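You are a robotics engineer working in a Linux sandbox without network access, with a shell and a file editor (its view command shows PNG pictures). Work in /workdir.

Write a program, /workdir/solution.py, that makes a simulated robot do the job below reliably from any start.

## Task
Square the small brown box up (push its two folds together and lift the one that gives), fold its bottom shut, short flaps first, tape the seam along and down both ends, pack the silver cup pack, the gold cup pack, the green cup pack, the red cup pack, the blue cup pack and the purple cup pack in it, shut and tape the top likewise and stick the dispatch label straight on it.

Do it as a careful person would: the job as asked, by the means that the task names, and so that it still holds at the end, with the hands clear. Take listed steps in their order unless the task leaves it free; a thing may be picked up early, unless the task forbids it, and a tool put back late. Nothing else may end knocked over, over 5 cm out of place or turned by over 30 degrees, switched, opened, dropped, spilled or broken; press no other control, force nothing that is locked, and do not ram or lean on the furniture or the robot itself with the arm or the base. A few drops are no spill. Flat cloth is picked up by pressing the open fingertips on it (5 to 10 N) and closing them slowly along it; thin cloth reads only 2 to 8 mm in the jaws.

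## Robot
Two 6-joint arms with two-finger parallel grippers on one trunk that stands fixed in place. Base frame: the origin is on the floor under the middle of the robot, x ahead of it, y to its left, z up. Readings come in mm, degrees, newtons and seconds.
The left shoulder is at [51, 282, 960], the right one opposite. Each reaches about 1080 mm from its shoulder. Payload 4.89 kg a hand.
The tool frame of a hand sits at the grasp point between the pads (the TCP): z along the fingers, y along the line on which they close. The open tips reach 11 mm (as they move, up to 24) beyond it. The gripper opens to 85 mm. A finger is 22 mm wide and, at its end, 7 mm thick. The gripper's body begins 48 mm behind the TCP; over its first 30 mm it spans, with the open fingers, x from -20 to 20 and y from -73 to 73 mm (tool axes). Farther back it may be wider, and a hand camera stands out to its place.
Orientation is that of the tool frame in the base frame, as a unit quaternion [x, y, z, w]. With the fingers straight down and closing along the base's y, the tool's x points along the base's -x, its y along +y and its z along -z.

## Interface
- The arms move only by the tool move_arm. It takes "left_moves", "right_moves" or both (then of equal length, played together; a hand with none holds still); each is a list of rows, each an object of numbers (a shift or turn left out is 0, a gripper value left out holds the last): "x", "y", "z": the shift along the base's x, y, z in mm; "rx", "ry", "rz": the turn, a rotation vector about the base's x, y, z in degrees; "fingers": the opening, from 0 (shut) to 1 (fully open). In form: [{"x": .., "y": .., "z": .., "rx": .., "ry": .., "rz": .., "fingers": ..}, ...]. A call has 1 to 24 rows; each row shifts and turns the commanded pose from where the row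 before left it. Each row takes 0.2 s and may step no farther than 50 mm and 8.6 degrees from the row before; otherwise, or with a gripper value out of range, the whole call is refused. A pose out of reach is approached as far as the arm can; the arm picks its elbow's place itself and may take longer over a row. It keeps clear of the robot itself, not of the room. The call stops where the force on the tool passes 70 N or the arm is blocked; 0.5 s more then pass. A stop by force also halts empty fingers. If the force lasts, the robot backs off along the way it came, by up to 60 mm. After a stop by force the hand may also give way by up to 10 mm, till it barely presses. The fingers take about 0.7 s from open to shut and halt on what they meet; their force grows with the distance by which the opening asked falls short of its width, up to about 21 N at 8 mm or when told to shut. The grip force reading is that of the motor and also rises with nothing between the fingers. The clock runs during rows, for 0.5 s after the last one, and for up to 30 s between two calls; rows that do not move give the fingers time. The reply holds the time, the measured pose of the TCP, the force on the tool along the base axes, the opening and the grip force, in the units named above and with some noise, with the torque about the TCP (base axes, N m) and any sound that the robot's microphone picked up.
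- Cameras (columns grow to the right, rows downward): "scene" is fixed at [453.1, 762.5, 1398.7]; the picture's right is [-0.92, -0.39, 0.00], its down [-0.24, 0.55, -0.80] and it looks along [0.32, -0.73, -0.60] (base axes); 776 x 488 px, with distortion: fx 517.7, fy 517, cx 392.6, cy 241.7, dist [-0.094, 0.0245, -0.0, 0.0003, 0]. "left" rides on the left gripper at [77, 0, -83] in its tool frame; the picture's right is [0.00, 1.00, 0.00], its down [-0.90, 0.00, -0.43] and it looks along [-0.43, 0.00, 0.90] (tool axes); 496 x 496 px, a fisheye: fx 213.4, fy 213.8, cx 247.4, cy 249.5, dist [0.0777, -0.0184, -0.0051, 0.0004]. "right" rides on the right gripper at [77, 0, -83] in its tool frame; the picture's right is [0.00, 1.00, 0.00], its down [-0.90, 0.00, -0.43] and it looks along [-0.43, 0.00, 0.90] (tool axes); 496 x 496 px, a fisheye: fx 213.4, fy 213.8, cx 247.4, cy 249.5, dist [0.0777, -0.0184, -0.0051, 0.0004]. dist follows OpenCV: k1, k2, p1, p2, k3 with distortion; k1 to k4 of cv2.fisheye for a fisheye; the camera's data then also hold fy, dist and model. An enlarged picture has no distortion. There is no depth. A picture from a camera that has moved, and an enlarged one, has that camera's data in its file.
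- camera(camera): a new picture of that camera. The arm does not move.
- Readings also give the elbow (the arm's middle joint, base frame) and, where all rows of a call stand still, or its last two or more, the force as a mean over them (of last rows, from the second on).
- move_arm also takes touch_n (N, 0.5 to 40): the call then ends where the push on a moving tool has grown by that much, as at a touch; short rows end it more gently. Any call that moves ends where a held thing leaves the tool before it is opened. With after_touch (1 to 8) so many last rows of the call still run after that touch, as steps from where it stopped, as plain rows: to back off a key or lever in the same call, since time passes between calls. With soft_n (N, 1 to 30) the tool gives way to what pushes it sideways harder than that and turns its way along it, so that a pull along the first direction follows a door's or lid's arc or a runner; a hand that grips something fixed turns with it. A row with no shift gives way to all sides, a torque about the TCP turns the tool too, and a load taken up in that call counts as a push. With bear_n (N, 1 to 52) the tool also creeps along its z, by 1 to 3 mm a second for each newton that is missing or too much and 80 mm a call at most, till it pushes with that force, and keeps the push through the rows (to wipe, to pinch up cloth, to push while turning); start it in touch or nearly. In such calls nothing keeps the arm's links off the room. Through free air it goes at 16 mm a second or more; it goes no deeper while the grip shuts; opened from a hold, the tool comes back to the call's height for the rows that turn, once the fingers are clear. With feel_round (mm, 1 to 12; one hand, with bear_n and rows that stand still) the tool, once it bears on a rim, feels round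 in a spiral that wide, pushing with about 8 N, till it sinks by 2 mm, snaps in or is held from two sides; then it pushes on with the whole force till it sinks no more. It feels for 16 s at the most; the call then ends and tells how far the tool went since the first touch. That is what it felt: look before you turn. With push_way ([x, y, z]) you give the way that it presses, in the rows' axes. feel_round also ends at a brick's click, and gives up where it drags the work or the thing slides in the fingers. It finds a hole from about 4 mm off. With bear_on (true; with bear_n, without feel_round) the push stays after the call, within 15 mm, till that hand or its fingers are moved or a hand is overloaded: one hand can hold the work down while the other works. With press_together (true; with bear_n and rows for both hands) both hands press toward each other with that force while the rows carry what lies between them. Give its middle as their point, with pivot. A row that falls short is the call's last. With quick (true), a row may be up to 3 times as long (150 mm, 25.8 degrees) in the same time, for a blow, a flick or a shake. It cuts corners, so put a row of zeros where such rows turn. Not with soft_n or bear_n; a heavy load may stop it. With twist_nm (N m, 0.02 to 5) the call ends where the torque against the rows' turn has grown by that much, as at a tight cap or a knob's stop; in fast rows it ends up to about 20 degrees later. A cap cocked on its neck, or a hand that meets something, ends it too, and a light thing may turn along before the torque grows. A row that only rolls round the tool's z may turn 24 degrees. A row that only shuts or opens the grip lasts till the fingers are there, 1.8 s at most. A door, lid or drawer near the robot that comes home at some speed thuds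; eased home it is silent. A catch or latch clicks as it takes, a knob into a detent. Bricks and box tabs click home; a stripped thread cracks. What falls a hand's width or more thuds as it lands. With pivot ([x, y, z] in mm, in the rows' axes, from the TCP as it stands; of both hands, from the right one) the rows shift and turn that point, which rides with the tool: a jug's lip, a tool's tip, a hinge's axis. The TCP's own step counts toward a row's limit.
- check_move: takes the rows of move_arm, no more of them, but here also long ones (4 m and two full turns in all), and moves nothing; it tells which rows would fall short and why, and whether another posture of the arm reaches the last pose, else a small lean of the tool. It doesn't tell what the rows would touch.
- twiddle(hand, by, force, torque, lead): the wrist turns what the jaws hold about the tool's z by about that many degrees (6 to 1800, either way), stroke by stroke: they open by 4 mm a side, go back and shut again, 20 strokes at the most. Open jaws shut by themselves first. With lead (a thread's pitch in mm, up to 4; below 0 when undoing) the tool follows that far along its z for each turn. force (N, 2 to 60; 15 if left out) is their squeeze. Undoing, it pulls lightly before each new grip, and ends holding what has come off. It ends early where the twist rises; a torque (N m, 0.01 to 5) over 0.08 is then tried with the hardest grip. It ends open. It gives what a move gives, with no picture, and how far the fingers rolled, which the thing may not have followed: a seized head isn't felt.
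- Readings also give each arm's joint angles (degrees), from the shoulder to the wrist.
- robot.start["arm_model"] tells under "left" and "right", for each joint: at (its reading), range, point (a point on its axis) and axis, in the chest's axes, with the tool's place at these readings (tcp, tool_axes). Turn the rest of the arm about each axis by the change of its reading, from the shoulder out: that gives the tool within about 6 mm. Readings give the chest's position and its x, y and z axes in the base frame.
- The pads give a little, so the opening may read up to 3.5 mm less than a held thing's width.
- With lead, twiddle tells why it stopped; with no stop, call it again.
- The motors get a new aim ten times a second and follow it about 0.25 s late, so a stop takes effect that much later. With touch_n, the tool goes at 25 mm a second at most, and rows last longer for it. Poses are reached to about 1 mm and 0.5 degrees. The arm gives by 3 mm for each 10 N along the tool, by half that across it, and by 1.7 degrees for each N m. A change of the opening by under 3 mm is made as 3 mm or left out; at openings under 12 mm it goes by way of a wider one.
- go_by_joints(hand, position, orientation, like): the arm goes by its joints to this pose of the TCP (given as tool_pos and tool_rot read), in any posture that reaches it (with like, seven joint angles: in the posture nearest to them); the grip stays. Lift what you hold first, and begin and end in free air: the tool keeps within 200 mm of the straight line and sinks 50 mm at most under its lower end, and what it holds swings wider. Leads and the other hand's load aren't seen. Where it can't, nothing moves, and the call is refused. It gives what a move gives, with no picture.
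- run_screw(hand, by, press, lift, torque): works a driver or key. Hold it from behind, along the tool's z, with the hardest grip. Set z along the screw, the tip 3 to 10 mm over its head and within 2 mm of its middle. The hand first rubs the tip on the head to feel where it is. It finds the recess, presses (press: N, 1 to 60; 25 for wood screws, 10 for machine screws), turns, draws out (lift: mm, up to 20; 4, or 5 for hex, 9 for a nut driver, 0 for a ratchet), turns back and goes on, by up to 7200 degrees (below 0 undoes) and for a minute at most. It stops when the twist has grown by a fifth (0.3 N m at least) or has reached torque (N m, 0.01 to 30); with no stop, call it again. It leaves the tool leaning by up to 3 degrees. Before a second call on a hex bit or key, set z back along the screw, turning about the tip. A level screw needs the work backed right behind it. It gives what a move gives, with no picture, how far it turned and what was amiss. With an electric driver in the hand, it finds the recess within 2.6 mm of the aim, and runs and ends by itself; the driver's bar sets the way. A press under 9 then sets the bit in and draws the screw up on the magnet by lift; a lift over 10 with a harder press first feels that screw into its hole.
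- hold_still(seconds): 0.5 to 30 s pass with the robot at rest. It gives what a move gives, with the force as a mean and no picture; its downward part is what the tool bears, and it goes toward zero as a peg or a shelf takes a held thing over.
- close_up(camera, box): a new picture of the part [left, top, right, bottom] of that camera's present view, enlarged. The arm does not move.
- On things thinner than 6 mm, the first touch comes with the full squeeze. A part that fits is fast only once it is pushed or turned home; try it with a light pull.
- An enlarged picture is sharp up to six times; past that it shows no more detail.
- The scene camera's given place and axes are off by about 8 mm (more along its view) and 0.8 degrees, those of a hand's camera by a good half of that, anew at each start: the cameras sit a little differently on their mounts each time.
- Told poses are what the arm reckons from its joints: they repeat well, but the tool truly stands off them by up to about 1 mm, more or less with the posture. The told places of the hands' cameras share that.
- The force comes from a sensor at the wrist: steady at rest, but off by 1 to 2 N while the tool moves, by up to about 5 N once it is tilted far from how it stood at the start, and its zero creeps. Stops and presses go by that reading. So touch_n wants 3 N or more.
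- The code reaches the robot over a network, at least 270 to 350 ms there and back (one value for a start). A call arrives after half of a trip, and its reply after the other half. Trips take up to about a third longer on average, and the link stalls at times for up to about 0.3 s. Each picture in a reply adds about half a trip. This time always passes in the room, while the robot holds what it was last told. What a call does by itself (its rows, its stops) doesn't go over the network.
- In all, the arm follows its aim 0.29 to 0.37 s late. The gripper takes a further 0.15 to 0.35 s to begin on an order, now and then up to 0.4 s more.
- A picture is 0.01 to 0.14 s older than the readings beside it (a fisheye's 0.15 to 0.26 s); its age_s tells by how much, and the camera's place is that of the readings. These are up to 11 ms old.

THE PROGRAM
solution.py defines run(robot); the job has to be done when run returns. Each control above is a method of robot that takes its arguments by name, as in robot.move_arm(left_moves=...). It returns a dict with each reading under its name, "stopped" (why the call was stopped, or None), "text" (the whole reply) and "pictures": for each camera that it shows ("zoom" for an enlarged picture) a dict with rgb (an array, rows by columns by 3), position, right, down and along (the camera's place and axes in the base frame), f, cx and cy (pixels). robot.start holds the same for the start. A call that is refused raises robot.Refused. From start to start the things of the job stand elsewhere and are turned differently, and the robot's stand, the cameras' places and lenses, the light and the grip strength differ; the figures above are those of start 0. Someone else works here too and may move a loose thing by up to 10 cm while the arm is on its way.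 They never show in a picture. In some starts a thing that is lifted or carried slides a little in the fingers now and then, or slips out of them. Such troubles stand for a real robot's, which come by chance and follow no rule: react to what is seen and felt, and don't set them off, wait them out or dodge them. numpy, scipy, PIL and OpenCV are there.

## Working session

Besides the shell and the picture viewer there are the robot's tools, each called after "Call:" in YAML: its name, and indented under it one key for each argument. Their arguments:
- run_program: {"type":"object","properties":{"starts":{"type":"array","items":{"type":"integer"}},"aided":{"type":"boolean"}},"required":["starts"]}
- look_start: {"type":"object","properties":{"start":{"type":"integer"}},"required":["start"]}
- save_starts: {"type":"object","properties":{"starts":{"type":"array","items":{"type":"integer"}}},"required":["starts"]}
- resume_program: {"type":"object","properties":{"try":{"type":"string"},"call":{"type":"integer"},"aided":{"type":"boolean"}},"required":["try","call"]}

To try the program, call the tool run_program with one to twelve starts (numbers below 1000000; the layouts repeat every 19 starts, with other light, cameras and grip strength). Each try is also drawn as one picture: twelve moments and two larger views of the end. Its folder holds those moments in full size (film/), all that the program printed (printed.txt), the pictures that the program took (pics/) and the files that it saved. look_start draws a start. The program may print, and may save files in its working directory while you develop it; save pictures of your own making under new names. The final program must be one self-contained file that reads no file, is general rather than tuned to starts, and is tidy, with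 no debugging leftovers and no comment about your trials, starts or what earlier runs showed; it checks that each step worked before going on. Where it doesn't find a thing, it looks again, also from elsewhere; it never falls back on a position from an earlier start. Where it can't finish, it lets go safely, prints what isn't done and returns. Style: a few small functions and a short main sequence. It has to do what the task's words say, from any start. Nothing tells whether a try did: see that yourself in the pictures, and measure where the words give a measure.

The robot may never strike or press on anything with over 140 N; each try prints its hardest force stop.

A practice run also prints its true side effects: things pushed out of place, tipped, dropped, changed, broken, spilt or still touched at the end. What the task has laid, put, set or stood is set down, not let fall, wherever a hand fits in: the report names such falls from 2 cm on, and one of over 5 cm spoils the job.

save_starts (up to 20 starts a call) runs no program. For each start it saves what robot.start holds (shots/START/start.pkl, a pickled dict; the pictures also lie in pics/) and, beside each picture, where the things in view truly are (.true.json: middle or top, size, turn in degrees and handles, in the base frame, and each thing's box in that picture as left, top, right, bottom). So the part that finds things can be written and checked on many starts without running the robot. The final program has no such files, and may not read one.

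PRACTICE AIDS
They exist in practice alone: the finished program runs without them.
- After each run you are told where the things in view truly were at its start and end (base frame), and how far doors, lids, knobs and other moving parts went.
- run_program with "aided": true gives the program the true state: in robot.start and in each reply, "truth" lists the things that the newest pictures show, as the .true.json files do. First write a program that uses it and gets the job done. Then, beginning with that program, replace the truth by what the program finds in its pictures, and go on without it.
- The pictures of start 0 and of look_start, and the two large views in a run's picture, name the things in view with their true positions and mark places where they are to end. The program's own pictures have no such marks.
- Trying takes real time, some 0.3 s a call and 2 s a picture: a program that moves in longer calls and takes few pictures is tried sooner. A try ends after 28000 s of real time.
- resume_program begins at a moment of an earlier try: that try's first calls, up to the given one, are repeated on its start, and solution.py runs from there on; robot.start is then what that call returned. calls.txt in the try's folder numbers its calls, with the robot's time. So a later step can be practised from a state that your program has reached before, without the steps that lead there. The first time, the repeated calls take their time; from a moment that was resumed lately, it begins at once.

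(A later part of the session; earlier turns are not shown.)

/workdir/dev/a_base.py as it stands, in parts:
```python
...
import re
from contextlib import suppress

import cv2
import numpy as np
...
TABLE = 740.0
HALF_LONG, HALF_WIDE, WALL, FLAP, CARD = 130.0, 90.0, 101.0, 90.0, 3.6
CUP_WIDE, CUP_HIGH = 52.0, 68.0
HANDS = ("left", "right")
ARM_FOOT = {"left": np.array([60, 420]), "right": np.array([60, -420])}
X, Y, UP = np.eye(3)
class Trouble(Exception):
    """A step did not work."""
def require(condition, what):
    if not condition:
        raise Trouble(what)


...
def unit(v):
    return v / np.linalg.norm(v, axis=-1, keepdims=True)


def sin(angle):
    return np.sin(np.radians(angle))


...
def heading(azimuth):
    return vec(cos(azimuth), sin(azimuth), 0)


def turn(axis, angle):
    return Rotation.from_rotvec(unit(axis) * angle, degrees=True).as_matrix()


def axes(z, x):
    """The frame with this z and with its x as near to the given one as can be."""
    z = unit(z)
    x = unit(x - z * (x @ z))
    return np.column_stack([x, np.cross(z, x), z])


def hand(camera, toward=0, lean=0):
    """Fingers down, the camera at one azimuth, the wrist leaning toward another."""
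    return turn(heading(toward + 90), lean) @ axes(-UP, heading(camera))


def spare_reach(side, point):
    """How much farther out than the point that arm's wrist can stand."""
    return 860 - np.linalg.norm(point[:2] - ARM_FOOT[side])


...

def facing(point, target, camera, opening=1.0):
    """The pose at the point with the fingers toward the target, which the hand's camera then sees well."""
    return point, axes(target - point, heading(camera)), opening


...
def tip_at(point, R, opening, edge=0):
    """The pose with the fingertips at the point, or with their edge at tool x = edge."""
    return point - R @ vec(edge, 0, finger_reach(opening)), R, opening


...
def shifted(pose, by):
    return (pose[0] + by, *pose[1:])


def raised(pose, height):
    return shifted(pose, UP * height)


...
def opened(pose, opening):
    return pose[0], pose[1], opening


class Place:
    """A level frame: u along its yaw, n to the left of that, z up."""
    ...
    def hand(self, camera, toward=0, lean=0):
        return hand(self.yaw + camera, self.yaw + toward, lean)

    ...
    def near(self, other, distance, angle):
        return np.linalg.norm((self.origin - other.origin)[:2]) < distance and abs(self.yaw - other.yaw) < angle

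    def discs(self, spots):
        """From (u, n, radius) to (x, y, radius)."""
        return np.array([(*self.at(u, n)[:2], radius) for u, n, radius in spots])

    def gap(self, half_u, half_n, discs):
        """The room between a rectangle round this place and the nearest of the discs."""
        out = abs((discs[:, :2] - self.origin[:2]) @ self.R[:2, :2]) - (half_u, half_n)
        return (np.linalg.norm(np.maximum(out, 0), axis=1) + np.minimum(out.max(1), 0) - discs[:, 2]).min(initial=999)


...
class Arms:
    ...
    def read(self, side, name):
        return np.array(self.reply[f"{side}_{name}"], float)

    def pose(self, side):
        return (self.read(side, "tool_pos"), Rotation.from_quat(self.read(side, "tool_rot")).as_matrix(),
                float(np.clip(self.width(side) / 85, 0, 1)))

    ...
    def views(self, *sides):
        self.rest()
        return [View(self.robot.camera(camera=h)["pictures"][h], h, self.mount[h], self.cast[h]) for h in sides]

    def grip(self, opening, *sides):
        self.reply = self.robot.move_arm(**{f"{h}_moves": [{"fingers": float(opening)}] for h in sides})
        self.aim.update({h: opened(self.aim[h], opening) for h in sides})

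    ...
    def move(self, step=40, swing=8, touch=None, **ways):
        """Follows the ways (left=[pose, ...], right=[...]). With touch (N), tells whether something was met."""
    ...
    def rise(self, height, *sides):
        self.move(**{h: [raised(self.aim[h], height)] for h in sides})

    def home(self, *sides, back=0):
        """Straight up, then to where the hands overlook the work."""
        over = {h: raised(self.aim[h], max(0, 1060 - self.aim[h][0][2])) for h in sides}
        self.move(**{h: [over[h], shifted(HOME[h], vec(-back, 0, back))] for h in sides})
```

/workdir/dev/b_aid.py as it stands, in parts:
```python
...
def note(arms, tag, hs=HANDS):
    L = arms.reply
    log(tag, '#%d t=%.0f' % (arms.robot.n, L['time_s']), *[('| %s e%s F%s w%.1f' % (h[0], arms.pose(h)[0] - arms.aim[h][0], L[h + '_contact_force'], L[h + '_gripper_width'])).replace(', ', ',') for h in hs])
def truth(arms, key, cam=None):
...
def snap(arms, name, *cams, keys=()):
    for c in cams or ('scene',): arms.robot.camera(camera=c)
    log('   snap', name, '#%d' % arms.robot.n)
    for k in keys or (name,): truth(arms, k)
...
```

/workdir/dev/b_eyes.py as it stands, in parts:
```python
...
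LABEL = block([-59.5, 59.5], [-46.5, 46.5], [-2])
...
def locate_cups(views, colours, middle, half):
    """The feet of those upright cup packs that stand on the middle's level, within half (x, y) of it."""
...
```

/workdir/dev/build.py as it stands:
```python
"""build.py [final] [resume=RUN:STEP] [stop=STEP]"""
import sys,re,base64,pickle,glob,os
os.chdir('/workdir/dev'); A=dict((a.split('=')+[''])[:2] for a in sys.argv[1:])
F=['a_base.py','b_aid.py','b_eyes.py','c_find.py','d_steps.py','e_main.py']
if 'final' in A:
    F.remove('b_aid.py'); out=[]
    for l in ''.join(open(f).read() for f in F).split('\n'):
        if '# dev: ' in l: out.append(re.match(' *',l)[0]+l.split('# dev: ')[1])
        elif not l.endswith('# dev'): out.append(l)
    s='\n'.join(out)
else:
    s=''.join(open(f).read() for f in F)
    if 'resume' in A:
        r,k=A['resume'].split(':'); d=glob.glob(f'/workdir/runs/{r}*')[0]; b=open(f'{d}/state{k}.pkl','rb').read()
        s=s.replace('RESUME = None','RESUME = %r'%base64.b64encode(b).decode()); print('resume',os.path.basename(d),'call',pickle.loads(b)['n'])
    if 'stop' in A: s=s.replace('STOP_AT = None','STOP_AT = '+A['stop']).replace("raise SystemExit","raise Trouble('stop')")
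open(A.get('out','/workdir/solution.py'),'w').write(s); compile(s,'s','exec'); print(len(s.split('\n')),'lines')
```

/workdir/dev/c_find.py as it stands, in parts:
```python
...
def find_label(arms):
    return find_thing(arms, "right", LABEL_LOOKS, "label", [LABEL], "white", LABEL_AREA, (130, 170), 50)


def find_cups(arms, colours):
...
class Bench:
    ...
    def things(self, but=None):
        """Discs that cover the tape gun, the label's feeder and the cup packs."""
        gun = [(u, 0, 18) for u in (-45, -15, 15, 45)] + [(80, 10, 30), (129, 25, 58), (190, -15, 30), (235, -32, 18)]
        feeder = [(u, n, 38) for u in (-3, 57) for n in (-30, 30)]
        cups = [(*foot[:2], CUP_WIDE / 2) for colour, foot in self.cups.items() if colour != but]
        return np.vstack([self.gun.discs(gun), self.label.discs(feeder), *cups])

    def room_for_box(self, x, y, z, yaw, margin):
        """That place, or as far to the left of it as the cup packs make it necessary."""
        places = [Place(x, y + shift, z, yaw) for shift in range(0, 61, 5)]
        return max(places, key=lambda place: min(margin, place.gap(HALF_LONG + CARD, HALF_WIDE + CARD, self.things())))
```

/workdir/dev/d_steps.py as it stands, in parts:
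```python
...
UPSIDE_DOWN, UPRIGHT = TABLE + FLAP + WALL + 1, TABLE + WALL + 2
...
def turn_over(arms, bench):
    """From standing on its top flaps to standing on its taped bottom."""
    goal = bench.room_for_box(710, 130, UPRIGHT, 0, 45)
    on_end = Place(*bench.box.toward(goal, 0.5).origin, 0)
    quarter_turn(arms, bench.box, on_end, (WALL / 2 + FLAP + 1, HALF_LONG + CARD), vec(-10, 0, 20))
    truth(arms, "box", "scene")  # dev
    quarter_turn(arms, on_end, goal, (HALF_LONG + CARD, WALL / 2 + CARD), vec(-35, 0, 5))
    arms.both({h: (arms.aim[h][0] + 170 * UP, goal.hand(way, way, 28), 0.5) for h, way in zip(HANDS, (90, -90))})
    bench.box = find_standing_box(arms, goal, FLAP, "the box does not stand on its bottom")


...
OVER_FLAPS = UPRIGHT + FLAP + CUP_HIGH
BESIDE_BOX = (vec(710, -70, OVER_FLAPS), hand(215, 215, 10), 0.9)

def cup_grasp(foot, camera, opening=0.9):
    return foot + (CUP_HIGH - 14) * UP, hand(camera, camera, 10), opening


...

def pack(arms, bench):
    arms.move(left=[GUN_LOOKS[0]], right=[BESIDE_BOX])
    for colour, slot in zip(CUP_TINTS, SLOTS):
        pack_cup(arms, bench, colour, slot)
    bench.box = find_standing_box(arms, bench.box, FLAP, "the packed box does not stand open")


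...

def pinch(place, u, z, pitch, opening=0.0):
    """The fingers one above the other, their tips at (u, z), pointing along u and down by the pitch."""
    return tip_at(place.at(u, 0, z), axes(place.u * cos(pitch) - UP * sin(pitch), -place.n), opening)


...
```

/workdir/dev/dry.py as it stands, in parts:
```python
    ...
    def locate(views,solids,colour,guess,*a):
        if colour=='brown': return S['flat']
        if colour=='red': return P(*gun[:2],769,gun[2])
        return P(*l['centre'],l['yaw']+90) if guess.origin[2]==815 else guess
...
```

```bash
cd /workdir/dev; sed -n '/STEP fold the top/,+12p' /tmp/mock1/calls.txt | cut -c1-220; time OMP_NUM_THREADS=1 OPENBLAS_NUM_THREADS=1 ./py dry.py | cut -c1-230
```

```text
STEP fold the top shut
186 l p[710 222 973] q[  6  27  81 108  90   6] step10 s5=0.77 e81..106 r p[710  38 973] q[25 44 53 97 90 25] step14 s5=0.83 e53..111 clear 45 Lpalm/Rpalm
187 l p[710 222 918] q[  6  30  85 115  90   6] step2 s5=1.00 e82..85 r p[710  38 918] q[ 25  46  59 104  90  25] step2 s5=1.00 e55..59 clear 45 Lpalm/Rpalm
188 l p[710 222 918] q[  6  30  85 115  90   6] step0 s5=1.00 e85..85 r p[710  38 918] q[ 25  46  59 104  90  25] step0 s5=1.00 e59..59 clear 60 Lpalm/Rpalm
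189 l p[651 224 922] q[  6  23  96 119  90  42] step3 s5=1.00 e85..96 r p[759  76 922] q[ 26  57  37  94  90 -10] step3 s5=1.00 e37..58 clear 60 Lpalm/Rpalm
190 l p[651 224 918] q[  6  23  96 119  90  42] step0 s5=1.00 e96..96 r p[759  76 918] q[ 26  57  38  95  90 -10] step0 s5=1.00 e38..38 clear 60 Lpalm/Rpalm
191 l p[651 224 918] q[  6  23  96 119  90  42] step0 s5=1.00 e96..96 r p[759  76 918] q[ 26  57  38  95  90 -10] step0 s5=1.00 e38..38 clear 48 Lpalm/Rpalm
192 l p[651 224 968] q[  6  20  92 112  90  42] step3 s5=1.00 e92..94 r p[759  76 968] q[ 26  57  31  88  90 -10] step4 s5=1.00 e31..35 clear 48 Lpalm/Rpalm
193 l p[ 600  400 1100] q[-33  -1 106  97  44 -41] step14 s5=0.70 e83..107 r p[ 570  -90 1100] q[  4   1 118 151  49   9] step36 s5=0.75 e2..118 SHORT 92 clear 48 Lpalm/Rpalm
194 l p[831 241 940] q[   5   41   66  115   97 -139] step6 s5=0.72 e61..103 r p[570  52 940] q[ 31  24  99 143  88  -5] step4 s5=0.77 e95..117 clear 67 Lw3/fore
195 l p[769 196 853] q[   8   41   78  121   92 -136] step1 s5=0.99 e67..78 r p[637  52 857] q[ 26  42 108 200  83  -6] step3 s5=0.99 e96..108 clear 67 Rw3/fore
196 r p[636  51 851] q[ 26  43 108 201  83  -6] step0 s5=0.99 e108..108 clear 66 Rw3/fore
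197 l p[788 210 824] q[   7   45   76  123   92 -137] step1 s5=1.00 e76..78 clear 66 Rw3/fore
layout 0 t=743 gun(710, 603, -31)    route [710.3 182.6 105. ] [702.5 211.6 105. ] [715. 215.  90.] 23
   [fold the top shut] 194 l p[ 600  400 1100] q[-33  -1 106  97  44 -41] step14 s5=0.70 e83..107 r p[ 570  -90 1100] q[  4   1 118 151  49   9] step36 s5=0.75 e2..118 SHORT 92 clear 48 Lpalm/Rpalm
layout 1 t=737 gun(694, 541, -10)    route [764.5 200.   90. ] [764.5 200.   90. ] [715. 225.  90.] 21
   [fold the top shut] 193 l p[ 600  400 1100] q[-33  -1 106  97  44 -41] step14 s5=0.70 e83..107 r p[ 570  -90 1100] q[  4   1 118 151  49   9] step36 s5=0.75 e2..118 SHORT 92 clear 48 Lpalm/Rpalm
layout 2 t=738 gun(668, 660, -10)    route [701.2 272.2  95. ] [701.2 272.2  95. ] [715. 285.  90.] 48
   [square the box up] 22 l p[ 600  400 1100] q[-33  -1 106  97  44 -41] step6 s5=0.70 e77..106 r p[ 570  -90 1100] q[  4   1 118 151  49   9] step28 s5=0.75 e2..118 SHORT 68 clear 67 Lw3/fore
   [pack the cup packs] 122 r p[ 721  206 1001] q[ 33  73   2  74  82 -57] step27 s5=0.99 e2..78 SHORT 6 clear 74 Rw3/fore
   [pack the cup packs] 126 r p[ 721  206 1001] q[ 33  70   2  77  82 -57] step12 s5=0.99 e2..36 SHORT 62 clear 74 Rw3/fore
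   [pack the cup packs] 127 r p[ 710  -70 1001] q[ 17  29  77 115  87 -18] step29 s5=0.99 e31..77 clear 74 Rw3/fore
   [pack the cup packs] 145 r p[ 686  155 1001] q[  32   65    6   62   85 -148] step14 s5=0.98 e6..66 SHORT 219 clear 73 Rw3/fore
   [pack the cup packs] 146 r p[686 155 820] q[  32   65   34   91   85 -148] step7 s5=1.00 e7..34 SHORT 133 clear 74 Lw3/fore
   [pack the cup packs] 149 r p[ 686  155 1001] q[  32   74    2   54   85 -148] step11 s5=1.00 e2..34 SHORT 26 clear 74 Lw3/fore
   [fold the top shut] 193 l p[ 600  400 1100] q[-33  -1 106  97  44 -41] step14 s5=0.70 e83..107 r p[ 570  -90 1100] q[  4   1 118 151  49   9] step36 s5=0.75 e2..118 SHORT 92 clear 48 Lpalm/Rpalm
layout 3 t=739 gun(734, 580, -12)    route [764.5 200.   90. ] [764.5 200.   90. ] [715. 210.  90.] 37
   [fold the top shut] 194 l p[ 600  400 1100] q[-33  -1 106  97  44 -41] step14 s5=0.70 e83..107 r p[ 570  -90 1100] q[  4   1 118 151  49   9] step36 s5=0.75 e2..118 SHORT 92 clear 48 Lpalm/Rpalm
layout 4 t=736 gun(732, 601, -10)    route [754.5 226.5  85. ] [757.1 256.3  85. ] [715. 285.  90.] 38
   [square the box up] 22 l p[ 600  400 1100] q[-33  -1 106  97  44 -41] step6 s5=0.70 e77..106 r p[ 570  -90 1100] q[  4   1 118 151  49   9] step28 s5=0.75 e2..118 SHORT 68 clear 67 Lw3/fore
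   [pack the cup packs] 126 r p[ 710  -70 1001] q[ 17  29  77 115  87 -18] step24 s5=0.99 e32..77 clear 74 Rw3/fore
   [pack the cup packs] 144 r p[ 686  150 1001] q[  32   63   11   65   85 -149] step10 s5=0.98 e11..69 SHORT 186 clear 73 Rw3/fore
   [pack the cup packs] 145 r p[686 150 820] q[  32   64   36   92   85 -149] step12 s5=1.00 e2..36 SHORT 12 clear 74 Lw3/fore
   [pack the cup packs] 148 r p[ 686  150 1001] q[  32   71    2   59   85 -149] step10 s5=1.00 e2..36 SHORT 20 clear 74 Lw3/fore
   [fold the top shut] 193 l p[ 600  400 1100] q[-33  -1 106  97  44 -41] step14 s5=0.70 e83..107 r p[ 570  -90 1100] q[  4   1 118 151  49   9] step36 s5=0.75 e2..118 SHORT 92 clear 48 Lpalm/Rpalm
   [stick the label on] 247 r p[988 -10 827] q[ 26 110   2 148 137 -67] step17 s5=0.66 e2..19 SHORT 223 clear -45 Rfore/table
   [stick the label on] 248 r p[988 -10 827] q[ 26  91  19 168 137 -67] step20 s5=0.68 e19..19 SHORT 209 clear 15 Rw2/table
   [stick the label on] 249 r p[983  -7 853] q[ 27  97  19 158 137 -67] step6 s5=0.68 e19..19 SHORT 255 clear -45 Rfore/table
   [stick the label on] 250 r p[888  37 973] q[ 32  69  41 166 142 -62] step8 s5=0.61 e13..41 SHORT 110 clear 8 Rcam/fore
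layout 5 t=739 gun(721, 541, -12)    route [751.5 161.   90. ] [751.5 191.   90. ] [715. 200.  90.] 50
   [fold the top shut] 194 l p[ 600  400 1100] q[-33  -1 106  97  44 -41] step14 s5=0.70 e83..107 r p[ 570  -90 1100] q[  4   1 118 151  49   9] step36 s5=0.75 e2..118 SHORT 92 clear 48 Lpalm/Rpalm
layout 6 t=736 gun(734, 580, -12)    route [764.5 200.   90. ] [764.5 200.   90. ] [715. 210.  90.] 38
   [fold the top shut] 193 l p[ 600  400 1100] q[-33  -1 106  97  44 -41] step14 s5=0.70 e83..107 r p[ 570  -90 1100] q[  4   1 118 151  49   9] step36 s5=0.75 e2..118 SHORT 92 clear 48 Lpalm/Rpalm
layout 7 t=736 gun(734, 580, -12)    route [764.5 200.   90. ] [764.5 230.   90. ] [715. 220.  90.] 33
   [fold the top shut] 193 l p[ 600  400 1100] q[-33  -1 106  97  44 -41] step14 s5=0.70 e83..107 r p[ 570  -90 1100] q[  4   1 118 151  49   9] step36 s5=0.75 e2..118 SHORT 92 clear 48 Lpalm/Rpalm
layout 8 t=740 gun(662, 527, -8)    route [776.7 194.5  75. ] [784.5 223.5  75. ] [715. 215.  90.] 19
   [fold the top shut] 194 l p[ 600  400 1100] q[-33  -1 106  97  44 -41] step14 s5=0.70 e83..107 r p[ 570  -90 1100] q[  4   1 118 151  49   9] step36 s5=0.75 e2..118 SHORT 92 clear 48 Lpalm/Rpalm
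layout 9 t=737 gun(741, 614, -12)    route [760.2 235.2  83. ] [760.2 235.2  83. ] [715. 245.  90.] 57
   [square the box up] 22 l p[ 600  400 1100] q[-33  -1 106  97  44 -41] step5 s5=0.70 e76..106 r p[ 570  -90 1100] q[  4   1 118 151  49   9] step27 s5=0.75 e3..118 clear 67 Lw3/fore
   [fold the top shut] 194 l p[ 600  400 1100] q[-33  -1 106  97  44 -41] step14 s5=0.70 e83..107 r p[ 570  -90 1100] q[  4   1 118 151  49   9] step36 s5=0.75 e2..118 SHORT 92 clear 48 Lpalm/Rpalm
layout 10 t=743 gun(726, 508, -5)    route [786.  157.2  74. ] [786.  157.2  74. ] [715. 190.  90.] 52
   [fold the top shut] 194 l p[ 600  400 1100] q[-33  -1 106  97  44 -41] step14 s5=0.70 e83..107 r p[ 570  -90 1100] q[  4   1 118 151  49   9] step36 s5=0.75 e2..118 SHORT 92 clear 48 Lpalm/Rpalm
layout 11 t=743 gun(698, 513, -12)    route [736.2 134.2  95. ] [736.2 134.2  95. ] [715. 185.  90.] 28
   [fold the top shut] 194 l p[ 600  400 1100] q[-33  -1 106  97  44 -41] step14 s5=0.70 e83..107 r p[ 570  -90 1100] q[  4   1 118 151  49   9] step36 s5=0.75 e2..118 SHORT 92 clear 48 Lpalm/Rpalm
layout 12 t=742 gun(784, 492, -5)    route [795.  162.2 112. ] [789.4 176.1 112. ] [715. 180.  90.] 53
   [fold the top shut] 194 l p[ 600  400 1100] q[-33  -1 106  97  44 -41] step14 s5=0.70 e83..107 r p[ 570  -90 1100] q[  4   1 118 151  49   9] step36 s5=0.75 e2..118 SHORT 92 clear 48 Lpalm/Rpalm
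layout 13 t=743 gun(757, 548, -23)    route [793.5 166.2  79. ] [793.5 166.2  79. ] [715. 200.  90.] 44
   [pack the cup packs] 174 r p[945 -40 904] q[ 15  72  19  93  88 -10] step15 s5=1.00 e19..71 SHORT 233 clear 74 Lw3/fore
   [pack the cup packs] 175 r p[945 -40 844] q[ 15  89   2  86  88 -10] step16 s5=1.00 e2..15 SHORT 168 clear 23 Rpalm/table
   [pack the cup packs] 176 r p[945 -40 794] q[ 15  82   8 100  88 -10] step4 s5=1.00 e2..8 SHORT 21 clear 63 Rpalm/table
   [pack the cup packs] 178 r p[945 -40 824] q[ 15  84   2  94  88 -10] step3 s5=1.00 e2..7 SHORT 21 clear 74 Lw3/fore
   [pack the cup packs] 179 r p[ 691  -28 1001] q[ 19  31  74 111  83 -46] step17 s5=0.99 e2..77 SHORT 198 clear 74 Rw3/fore
   [fold the top shut] 194 l p[ 600  400 1100] q[-33  -1 106  97  44 -41] step14 s5=0.70 e83..107 r p[ 570  -90 1100] q[  4   1 118 151  49   9] step36 s5=0.75 e2..118 SHORT 92 clear 48 Lpalm/Rpalm
layout 14 t=739 gun(730, 617, -12)    route [754.1 238.1  86. ] [754.1 238.1  86. ] [715. 240.  90.] 44
   [fold the top shut] 194 l p[ 600  400 1100] q[-33  -1 106  97  44 -41] step14 s5=0.70 e83..107 r p[ 570  -90 1100] q[  4   1 118 151  49   9] step36 s5=0.75 e2..118 SHORT 92 clear 48 Lpalm/Rpalm
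layout 15 t=738 gun(806, 492, 5)    route [749.7 172.8  87. ] [751.3 202.8  87. ] [715. 200.  90.] 32
   [fold the top shut] 193 l p[ 600  400 1100] q[-33  -1 106  97  44 -41] step14 s5=0.70 e83..107 r p[ 570  -90 1100] q[  4   1 118 151  49   9] step36 s5=0.75 e2..118 SHORT 92 clear 48 Lpalm/Rpalm
layout 16 t=739 gun(708, 577, -12)    route [764.9 200.9 107. ] [756.1 229.6 107. ] [715. 235.  90.] 44
   [fold the top shut] 193 l p[ 600  400 1100] q[-33  -1 106  97  44 -41] step14 s5=0.70 e83..107 r p[ 570  -90 1100] q[  4   1 118 151  49   9] step36 s5=0.75 e2..118 SHORT 92 clear 48 Lpalm/Rpalm
layout 17 t=739 gun(739, 504, -12)    route [759.8 124.8  84. ] [763.  154.7  84. ] [715. 185.  90.] 38
   [fold the top shut] 193 l p[ 600  400 1100] q[-33  -1 106  97  44 -41] step14 s5=0.70 e83..107 r p[ 570  -90 1100] q[  4   1 118 151  49   9] step36 s5=0.75 e2..118 SHORT 92 clear 48 Lpalm/Rpalm
layout 18 t=739 gun(734, 630, -12)    route [764.5 250.   90. ] [764.5 265.   90. ] [715. 260.  90.] 33
   [square the box up] 22 l p[ 600  400 1100] q[-33  -1 106  97  44 -41] step6 s5=0.70 e77..106 r p[ 570  -90 1100] q[  4   1 118 151  49   9] step14 s5=0.75 e16..118 SHORT 186 clear 67 Lw3/fore
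   [pack the cup packs] 145 r p[ 686  145 1001] q[  31   76    2   52   85 -149] step16 s5=0.98 e2..74 SHORT 41 clear 73 Rw3/fore
   [pack the cup packs] 149 r p[ 686  145 1001] q[  31   60   16   68   85 -149] step7 s5=1.00 e12..37 SHORT 158 clear 74 Lw3/fore
   [fold the top shut] 194 l p[ 600  400 1100] q[-33  -1 106  97  44 -41] step14 s5=0.70 e83..107 r p[ 570  -90 1100] q[  4   1 118 151  49   9] step36 s5=0.75 e2..118 SHORT 92 clear 48 Lpalm/Rpalm
real	1m50.893s
user	3m33.576s
sys	0m0.217s
```

```bash
cd /workdir/dev; python3 - <<'EOF'
s=open('a_base.py').read()
i=s.index('def spare_reach'); j=s.index('def facing')
s=s[:i]+'''def to_shoulder(side, pose):
    """From the wrist to the point that the arm swings about."""
    return SHOULDER[side] - (pose[0] - 242 * pose[1][:, 2])


def overreach(side, pose):
    return max(0.0, np.linalg.norm(to_shoulder(side, pose)) - 908)


def within_reach(side, pose):
    return shifted(pose, unit(to_shoulder(side, pose) * (1, 1, 0)) * overreach(side, pose))


def reaching(side, point, camera):
    """Fingers down, the wrist leaning toward the shoulder where the point is far from it."""
    upright = (point + 50 * UP, hand(camera))
    dx, dy, _ = to_shoulder(side, upright)
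    return hand(camera, np.degrees(np.arctan2(dy, dx)), min(30, overreach(side, upright) / 3))


'''+s[j:]
s=s.replace('ARM_FOOT = {"left": np.array([60, 420]), "right": np.array([60, -420])}','SHOULDER = {"left": np.array([60, 420, 960]), "right": np.array([60, -420, 960])}')
s=s.replace("over = {h: raised(self.aim[h], max(0, 1060 - self.aim[h][0][2])) for h in sides}","over = {h: within_reach(h, raised(self.aim[h], max(0, 1040 - self.aim[h][0][2]))) for h in sides}")
open('a_base.py','w').write(s)
s=open('d_steps.py').read()
i=s.index('def cup_grasp'); j=s.index('def pack(')
s=s[:i]+'''def cup_grasp(foot, camera, lean, opening=0.9):
    return foot + (CUP_HIGH - 14) * UP, hand(camera, camera, lean), opening


def free_way(bench, colour):
    """The hand's azimuth and lean that leave its fingers room among the other things, and its body room beside the box."""
    def room(way):
        foot = bench.cups[colour]
        at = Place(*foot, way[0])
        body = at.discs([(10, 52, 25), (10, -52, 25), (25, 0, 40), (100, 0, 25)])
        return min(15, at.gap(14, 55, bench.things(but=colour)), bench.box.gap(HALF_LONG + 8, HALF_WIDE + 8, body),
                   15 - 3 * overreach("right", raised(cup_grasp(foot, *way), 50))) - abs(way[0] - 205) / 50 - way[1] / 5

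    return max(((camera, lean) for camera in range(95, 326, 10) for lean in (10, 20)), key=room)


def grasp_cup(arms, bench, colour, way):
    """Goes down to the pack in stages, seeing that it is still there, and grips it. Tells whether it was."""
    for height in (110, 50):
        arms.move(right=[within_reach("right", raised(cup_grasp(bench.cups[colour], *way), height))])
        expected = bench.cups.pop(colour)
        bench.cups.update(locate_cups(arms.views("right"), [colour], expected, (110, 110)))
        truth(arms, colour)  # dev
        if colour not in bench.cups or np.linalg.norm(bench.cups[colour] - expected) > 10:
            arms.move(right=[within_reach("right", raised(arms.aim["right"], 160 - height))])
            return False
    arms.move(right=[cup_grasp((bench.cups.pop(colour) + expected) / 2, *way)], step=12)
    arms.grip((CUP_WIDE - 4) / 85, "right")
    note(arms, "cup, way %s" % (way,), ["right"])  # dev
    return True


def stow_cup(arms, colour, foot, way):
    """Carries the pack into the box, sets it down and tells whether it stands there."""
    def over(pose):
        return within_reach("right", raised(pose, OVER_FLAPS - pose[0][2]))

    grasp = arms.aim["right"]
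    place = cup_grasp(foot, *way, grasp[2])
    arms.lost_hold = False
    arms.move(right=[raised(grasp, 30)], step=12)
    arms.move(right=[within_reach("right", raised(grasp, 85)), over(grasp), opened(BESIDE_BOX, grasp[2]), over(place)], step=35)
    if not arms.lost_hold:
        arms.move(right=[raised(place, 85), raised(place, 20)], step=20)
        arms.move(right=[raised(place, -3)], step=3, touch=4)
        note(arms, "set", ["right"])  # dev
        arms.grip((CUP_WIDE + 7) / 85, "right")
        arms.move(right=[raised(arms.aim["right"], 85), over(arms.aim["right"])], step=25)
    stands = locate_cups(arms.views("right"), [colour], foot, (10, 10))
    truth(arms, colour)  # dev
    return bool(stands)


def pack_cup(arms, bench, colour, slot):
    foot = bench.box.at(*slot[:2], TABLE + 6 - UPRIGHT)
    for _ in range(5):
        if colour not in bench.cups:
            bench.cups.update(find_cups(arms, [colour]))
            require(colour in bench.cups, f"the {colour} cup pack is not to be seen")
            arms.move(right=[BESIDE_BOX])
        way = free_way(bench, colour)
        packed = grasp_cup(arms, bench, colour, way) and stow_cup(arms, colour, foot, (bench.box.yaw + slot[2], way[1]))
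        arms.move(right=[BESIDE_BOX])
        if packed:
            return
    raise Trouble(f"the {colour} cup pack is not in the box")


'''+s[j:]
s=s.replace("bench.room_for_box(710, 130, UPRIGHT, 0, 45)","bench.room_for_box(710, 130, UPRIGHT, 0, 32)")
i=s.index('def pinch(')
s=s[:i]+'''def pinch(place, skew, u, z, pitch, opening=0.0):
    """The fingers one above the other, their tips at (u, z), pointing along u but for the skew, and down by the pitch."""
    R = turn(place.n, pitch) @ axes(heading(place.yaw + skew), heading(place.yaw + skew - 90))
    return tip_at(place.at(u - 8 * sin(skew), 0, z), R, opening)


def take_label(arms):
    """By the end that stands out from the feeder, aslant where the arm does not reach it straight. Gives the skew."""
    label = find_label(arms)
    truth(arms, "label")  # dev
    skew = next((s for s in (0, 10, 20) if np.linalg.norm(to_shoulder("right", pinch(label, s, -40, 4, 20))) < 800), 30)
    at = partial(pinch, label, skew)
    arms.move(right=[at(-120, 130, 35, 0.35), at(-80, 14, 20, 0.35)])
    arms.move(right=[at(-40, 4, 20, 0.35)], step=8)
    arms.grip(0, "right")
    note(arms, "label pinched %d" % skew, ["right"])  # dev
    arms.move(right=[at(-40, 12, 20), at(-45, 30, 20)], step=4)
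    arms.move(right=[at(-100, 70, 20), at(-150, 150, 20)], step=15)
    return skew


def lay_label(arms, spot, at):
    """Lowers the drooping label till its far end sticks, lets go of the near end and presses it on from end to end."""
    def dab(u, z):
        return tip_at(spot.at(u, 0, z), spot.hand(0), 0.6)

    def press(*us):
        for u in us:
            arms.move(left=[dab(u, 13), dab(u, -8)], step=6)
            note(arms, "dab", ["left"])  # dev
            arms.move(left=[dab(u, 13)], step=12)

    arms.move(right=[at(-25, 70, 20)], step=8)
    arms.move(right=[at(-27, 55, 20), at(-35, 39, 26), at(-39, 25, 32), at(-40, 18, 36)], step=3)
    arms.move(left=[shifted(dab(40, 115), 90 * spot.n), dab(40, 65), dab(40, 25)])
    press(40, 14)
    arms.move(right=[at(-36, 24, 36)], step=3)
    arms.grip(0.18, "right")
    arms.move(right=[at(-50, 27, 36, 0.18), at(-75, 33, 36, 0.18)], step=4)
    arms.move(right=[at(-150, 65, 30, 0.18)], step=20)
    press(-8, -28, -48)


def label_box(arms, bench):
    spot = Place(*bench.box.at(0, 40), bench.box.yaw)
    overlook = facing(spot.at(20, 130, 190), spot.origin, spot.yaw + 110)
    at = partial(pinch, spot, take_label(arms))
    arms.move(right=[at(-25, 105, 20)], left=[overlook], step=25, swing=5)
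    snap(arms, "label", "left", keys=["label"])  # dev
    lay_label(arms, spot, at)
    arms.home("right")
    arms.rise(100, "left")
    arms.move(left=[overlook])
    stuck = locate(arms.views("left"), [LABEL], "white", Place(*spot.at(z=5), spot.yaw), (40, 40), 20)
    truth(arms, "label")  # dev
    arms.home("left")
    require(stuck and stuck.near(spot, 25, 6), "the label is not straight on the box")
'''
open('d_steps.py','w').write(s)
s=open('a_base.py').read()
s=s.replace('from contextlib import suppress\n','from contextlib import suppress\nfrom functools import partial\n')
open('a_base.py','w').write(s)
EOF
python3 build.py; time OMP_NUM_THREADS=1 OPENBLAS_NUM_THREADS=1 ./py dry.py | cut -c1-230 | grep -v "^layout [0-9]* t.*ZZ" | sed 's/ *route.*//'; grep -h "way\|pinched" /tmp/mock{2,4,6,13}/log.txt | cut -c1-30 | tr '\n' ' '
```

```text
1190 lines
layout 0 t=742 gun(710, 603, -31)
   [fold the top shut] 194 l p[ 600  400 1100] q[-33  -1 106  97  44 -41] step14 s5=0.70 e85..108 r p[ 570  -90 1100] q[  4   1 118 151  49   9] step25 s5=0.75 e19..118 clear 48 Lpalm/Rpalm
layout 1 t=736 gun(694, 541, -10)
   [fold the top shut] 193 l p[ 600  400 1100] q[-33  -1 106  97  44 -41] step14 s5=0.70 e85..108 r p[ 570  -90 1100] q[  4   1 118 151  49   9] step25 s5=0.75 e19..118 clear 48 Lpalm/Rpalm
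layout 2 t=738 gun(668, 660, -10)
   [fold the top shut] 194 l p[ 600  400 1100] q[-33  -1 106  97  44 -41] step14 s5=0.70 e85..108 r p[ 570  -90 1100] q[  4   1 118 151  49   9] step25 s5=0.75 e19..118 clear 48 Lpalm/Rpalm
layout 3 t=738 gun(734, 580, -12)
   [fold the top shut] 194 l p[ 600  400 1100] q[-33  -1 106  97  44 -41] step14 s5=0.70 e85..108 r p[ 570  -90 1100] q[  4   1 118 151  49   9] step25 s5=0.75 e19..118 clear 48 Lpalm/Rpalm
layout 4 t=736 gun(732, 601, -10)
   [fold the top shut] 193 l p[ 600  400 1100] q[-33  -1 106  97  44 -41] step14 s5=0.70 e85..108 r p[ 570  -90 1100] q[  4   1 118 151  49   9] step25 s5=0.75 e19..118 clear 48 Lpalm/Rpalm
   [stick the label on] 247 r p[982 -20 826] q[ 19  82  42 196 101 -76] step2 s5=0.97 e42..50 clear 3 Rw2/table
   [stick the label on] 248 r p[982 -20 826] q[ 19  82  42 196 101 -76] step0 s5=0.98 e42..42 clear 3 Rw2/table
   [stick the label on] 249 r p[977 -18 852] q[ 19  78  46 196 102 -76] step0 s5=0.98 e43..46 clear 6 Rw2/table
layout 5 t=739 gun(721, 541, -12)
   [fold the top shut] 194 l p[ 600  400 1100] q[-33  -1 106  97  44 -41] step14 s5=0.70 e85..108 r p[ 570  -90 1100] q[  4   1 118 151  49   9] step25 s5=0.75 e19..118 clear 48 Lpalm/Rpalm
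layout 6 t=736 gun(734, 580, -12)
   [fold the top shut] 193 l p[ 600  400 1100] q[-33  -1 106  97  44 -41] step14 s5=0.70 e85..108 r p[ 570  -90 1100] q[  4   1 118 151  49   9] step25 s5=0.75 e19..118 clear 48 Lpalm/Rpalm
layout 7 t=736 gun(734, 580, -12)
   [fold the top shut] 193 l p[ 600  400 1100] q[-33  -1 106  97  44 -41] step14 s5=0.70 e85..108 r p[ 570  -90 1100] q[  4   1 118 151  49   9] step25 s5=0.75 e19..118 clear 48 Lpalm/Rpalm
layout 8 t=740 gun(662, 527, -8)
   [fold the top shut] 194 l p[ 600  400 1100] q[-33  -1 106  97  44 -41] step14 s5=0.70 e85..108 r p[ 570  -90 1100] q[  4   1 118 151  49   9] step25 s5=0.75 e19..118 clear 48 Lpalm/Rpalm
layout 9 t=737 gun(741, 614, -12)
   [fold the top shut] 194 l p[ 600  400 1100] q[-33  -1 106  97  44 -41] step14 s5=0.70 e85..108 r p[ 570  -90 1100] q[  4   1 118 151  49   9] step25 s5=0.75 e19..118 clear 48 Lpalm/Rpalm
layout 10 t=742 gun(726, 508, -5)
   [fold the top shut] 194 l p[ 600  400 1100] q[-33  -1 106  97  44 -41] step14 s5=0.70 e85..108 r p[ 570  -90 1100] q[  4   1 118 151  49   9] step25 s5=0.75 e19..118 clear 48 Lpalm/Rpalm
layout 11 t=742 gun(698, 513, -12)
   [fold the top shut] 194 l p[ 600  400 1100] q[-33  -1 106  97  44 -41] step14 s5=0.70 e85..108 r p[ 570  -90 1100] q[  4   1 118 151  49   9] step25 s5=0.75 e19..118 clear 48 Lpalm/Rpalm
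layout 12 t=742 gun(784, 492, -5)
   [fold the top shut] 194 l p[ 600  400 1100] q[-33  -1 106  97  44 -41] step14 s5=0.70 e85..108 r p[ 570  -90 1100] q[  4   1 118 151  49   9] step25 s5=0.75 e19..118 clear 48 Lpalm/Rpalm
layout 13 t=743 gun(757, 548, -23)
   [fold the top shut] 194 l p[ 600  400 1100] q[-33  -1 106  97  44 -41] step14 s5=0.70 e85..108 r p[ 570  -90 1100] q[  4   1 118 151  49   9] step25 s5=0.75 e19..118 clear 48 Lpalm/Rpalm
layout 14 t=738 gun(730, 617, -12)
   [fold the top shut] 194 l p[ 600  400 1100] q[-33  -1 106  97  44 -41] step14 s5=0.70 e85..108 r p[ 570  -90 1100] q[  4   1 118 151  49   9] step25 s5=0.75 e19..118 clear 48 Lpalm/Rpalm
layout 15 t=738 gun(806, 492, 5)
   [fold the top shut] 193 l p[ 600  400 1100] q[-33  -1 106  97  44 -41] step14 s5=0.70 e85..108 r p[ 570  -90 1100] q[  4   1 118 151  49   9] step25 s5=0.75 e19..118 clear 48 Lpalm/Rpalm
layout 16 t=738 gun(708, 577, -12)
   [pack the cup packs] 144 r p[ 664  113 1001] q[  29   75    2   44   80 -153] step16 s5=0.96 e2..74 SHORT 7 clear 72 Rw3/fore
   [pack the cup packs] 145 r p[686 130 820] q[  29   70   23   76   80 -152] step8 s5=0.99 e2..23 SHORT 14 clear 73 Rw3/fore
   [pack the cup packs] 148 r p[ 664  113 1001] q[  29   70    2   49   80 -153] step6 s5=0.99 e2..23 SHORT 98 clear 73 Rw3/fore
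   [fold the top shut] 193 l p[ 600  400 1100] q[-33  -1 106  97  44 -41] step14 s5=0.70 e85..108 r p[ 570  -90 1100] q[  4   1 118 151  49   9] step25 s5=0.75 e19..118 clear 48 Lpalm/Rpalm
layout 17 t=738 gun(739, 504, -12)
   [fold the top shut] 193 l p[ 600  400 1100] q[-33  -1 106  97  44 -41] step14 s5=0.70 e85..108 r p[ 570  -90 1100] q[  4   1 118 151  49   9] step25 s5=0.75 e19..118 clear 48 Lpalm/Rpalm
layout 18 t=738 gun(734, 630, -12)
   [fold the top shut] 194 l p[ 600  400 1100] q[-33  -1 106  97  44 -41] step14 s5=0.70 e85..108 r p[ 570  -90 1100] q[  4   1 118 151  49   9] step25 s5=0.75 e19..118 clear 48 Lpalm/Rpalm
cup, way (305, 10) #124 t=335  cup, way (235, 10) #136 t=361  cup, way (225, 10) #148 t=389  cup, way (205, 10) #160 t=418  cup, way (205, 10) #171 t=441  cup, way (205, 10) #182 t=468  label pinched 0 #257 t=678 | r cup, way (245, 10) #124 t=335  cup, way (205, 10) #135 t=358  cup, way (205, 10) #146 t=385  cup, way (235, 10) #158 t=415  cup, way (205, 10) #169 t=438  cup, way (205, 10) #181 t=466  label pinched 30 #256 t=676 |  cup, way (205, 10) #124 t=334  cup, way (205, 10) #135 t=357  cup, way (195, 10) #146 t=384  cup, way (205, 10) #158 t=413  cup, way (205, 10) #169 t=437  cup, way (205, 10) #181 t=465  label pinched 0 #256 t=676 | r cup, way (205, 10) #124 t=336  cup, way (205, 10) #135 t=360  cup, way (205, 10) #147 t=388  cup, way (205, 10) #159 t=418  cup, way (205, 10) #170 t=442  cup, way (205, 20) #182 t=471  label pinched 0 #257 t=682 | r 
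real	1m48.334s
user	3m29.828s
sys	0m0.390s
```

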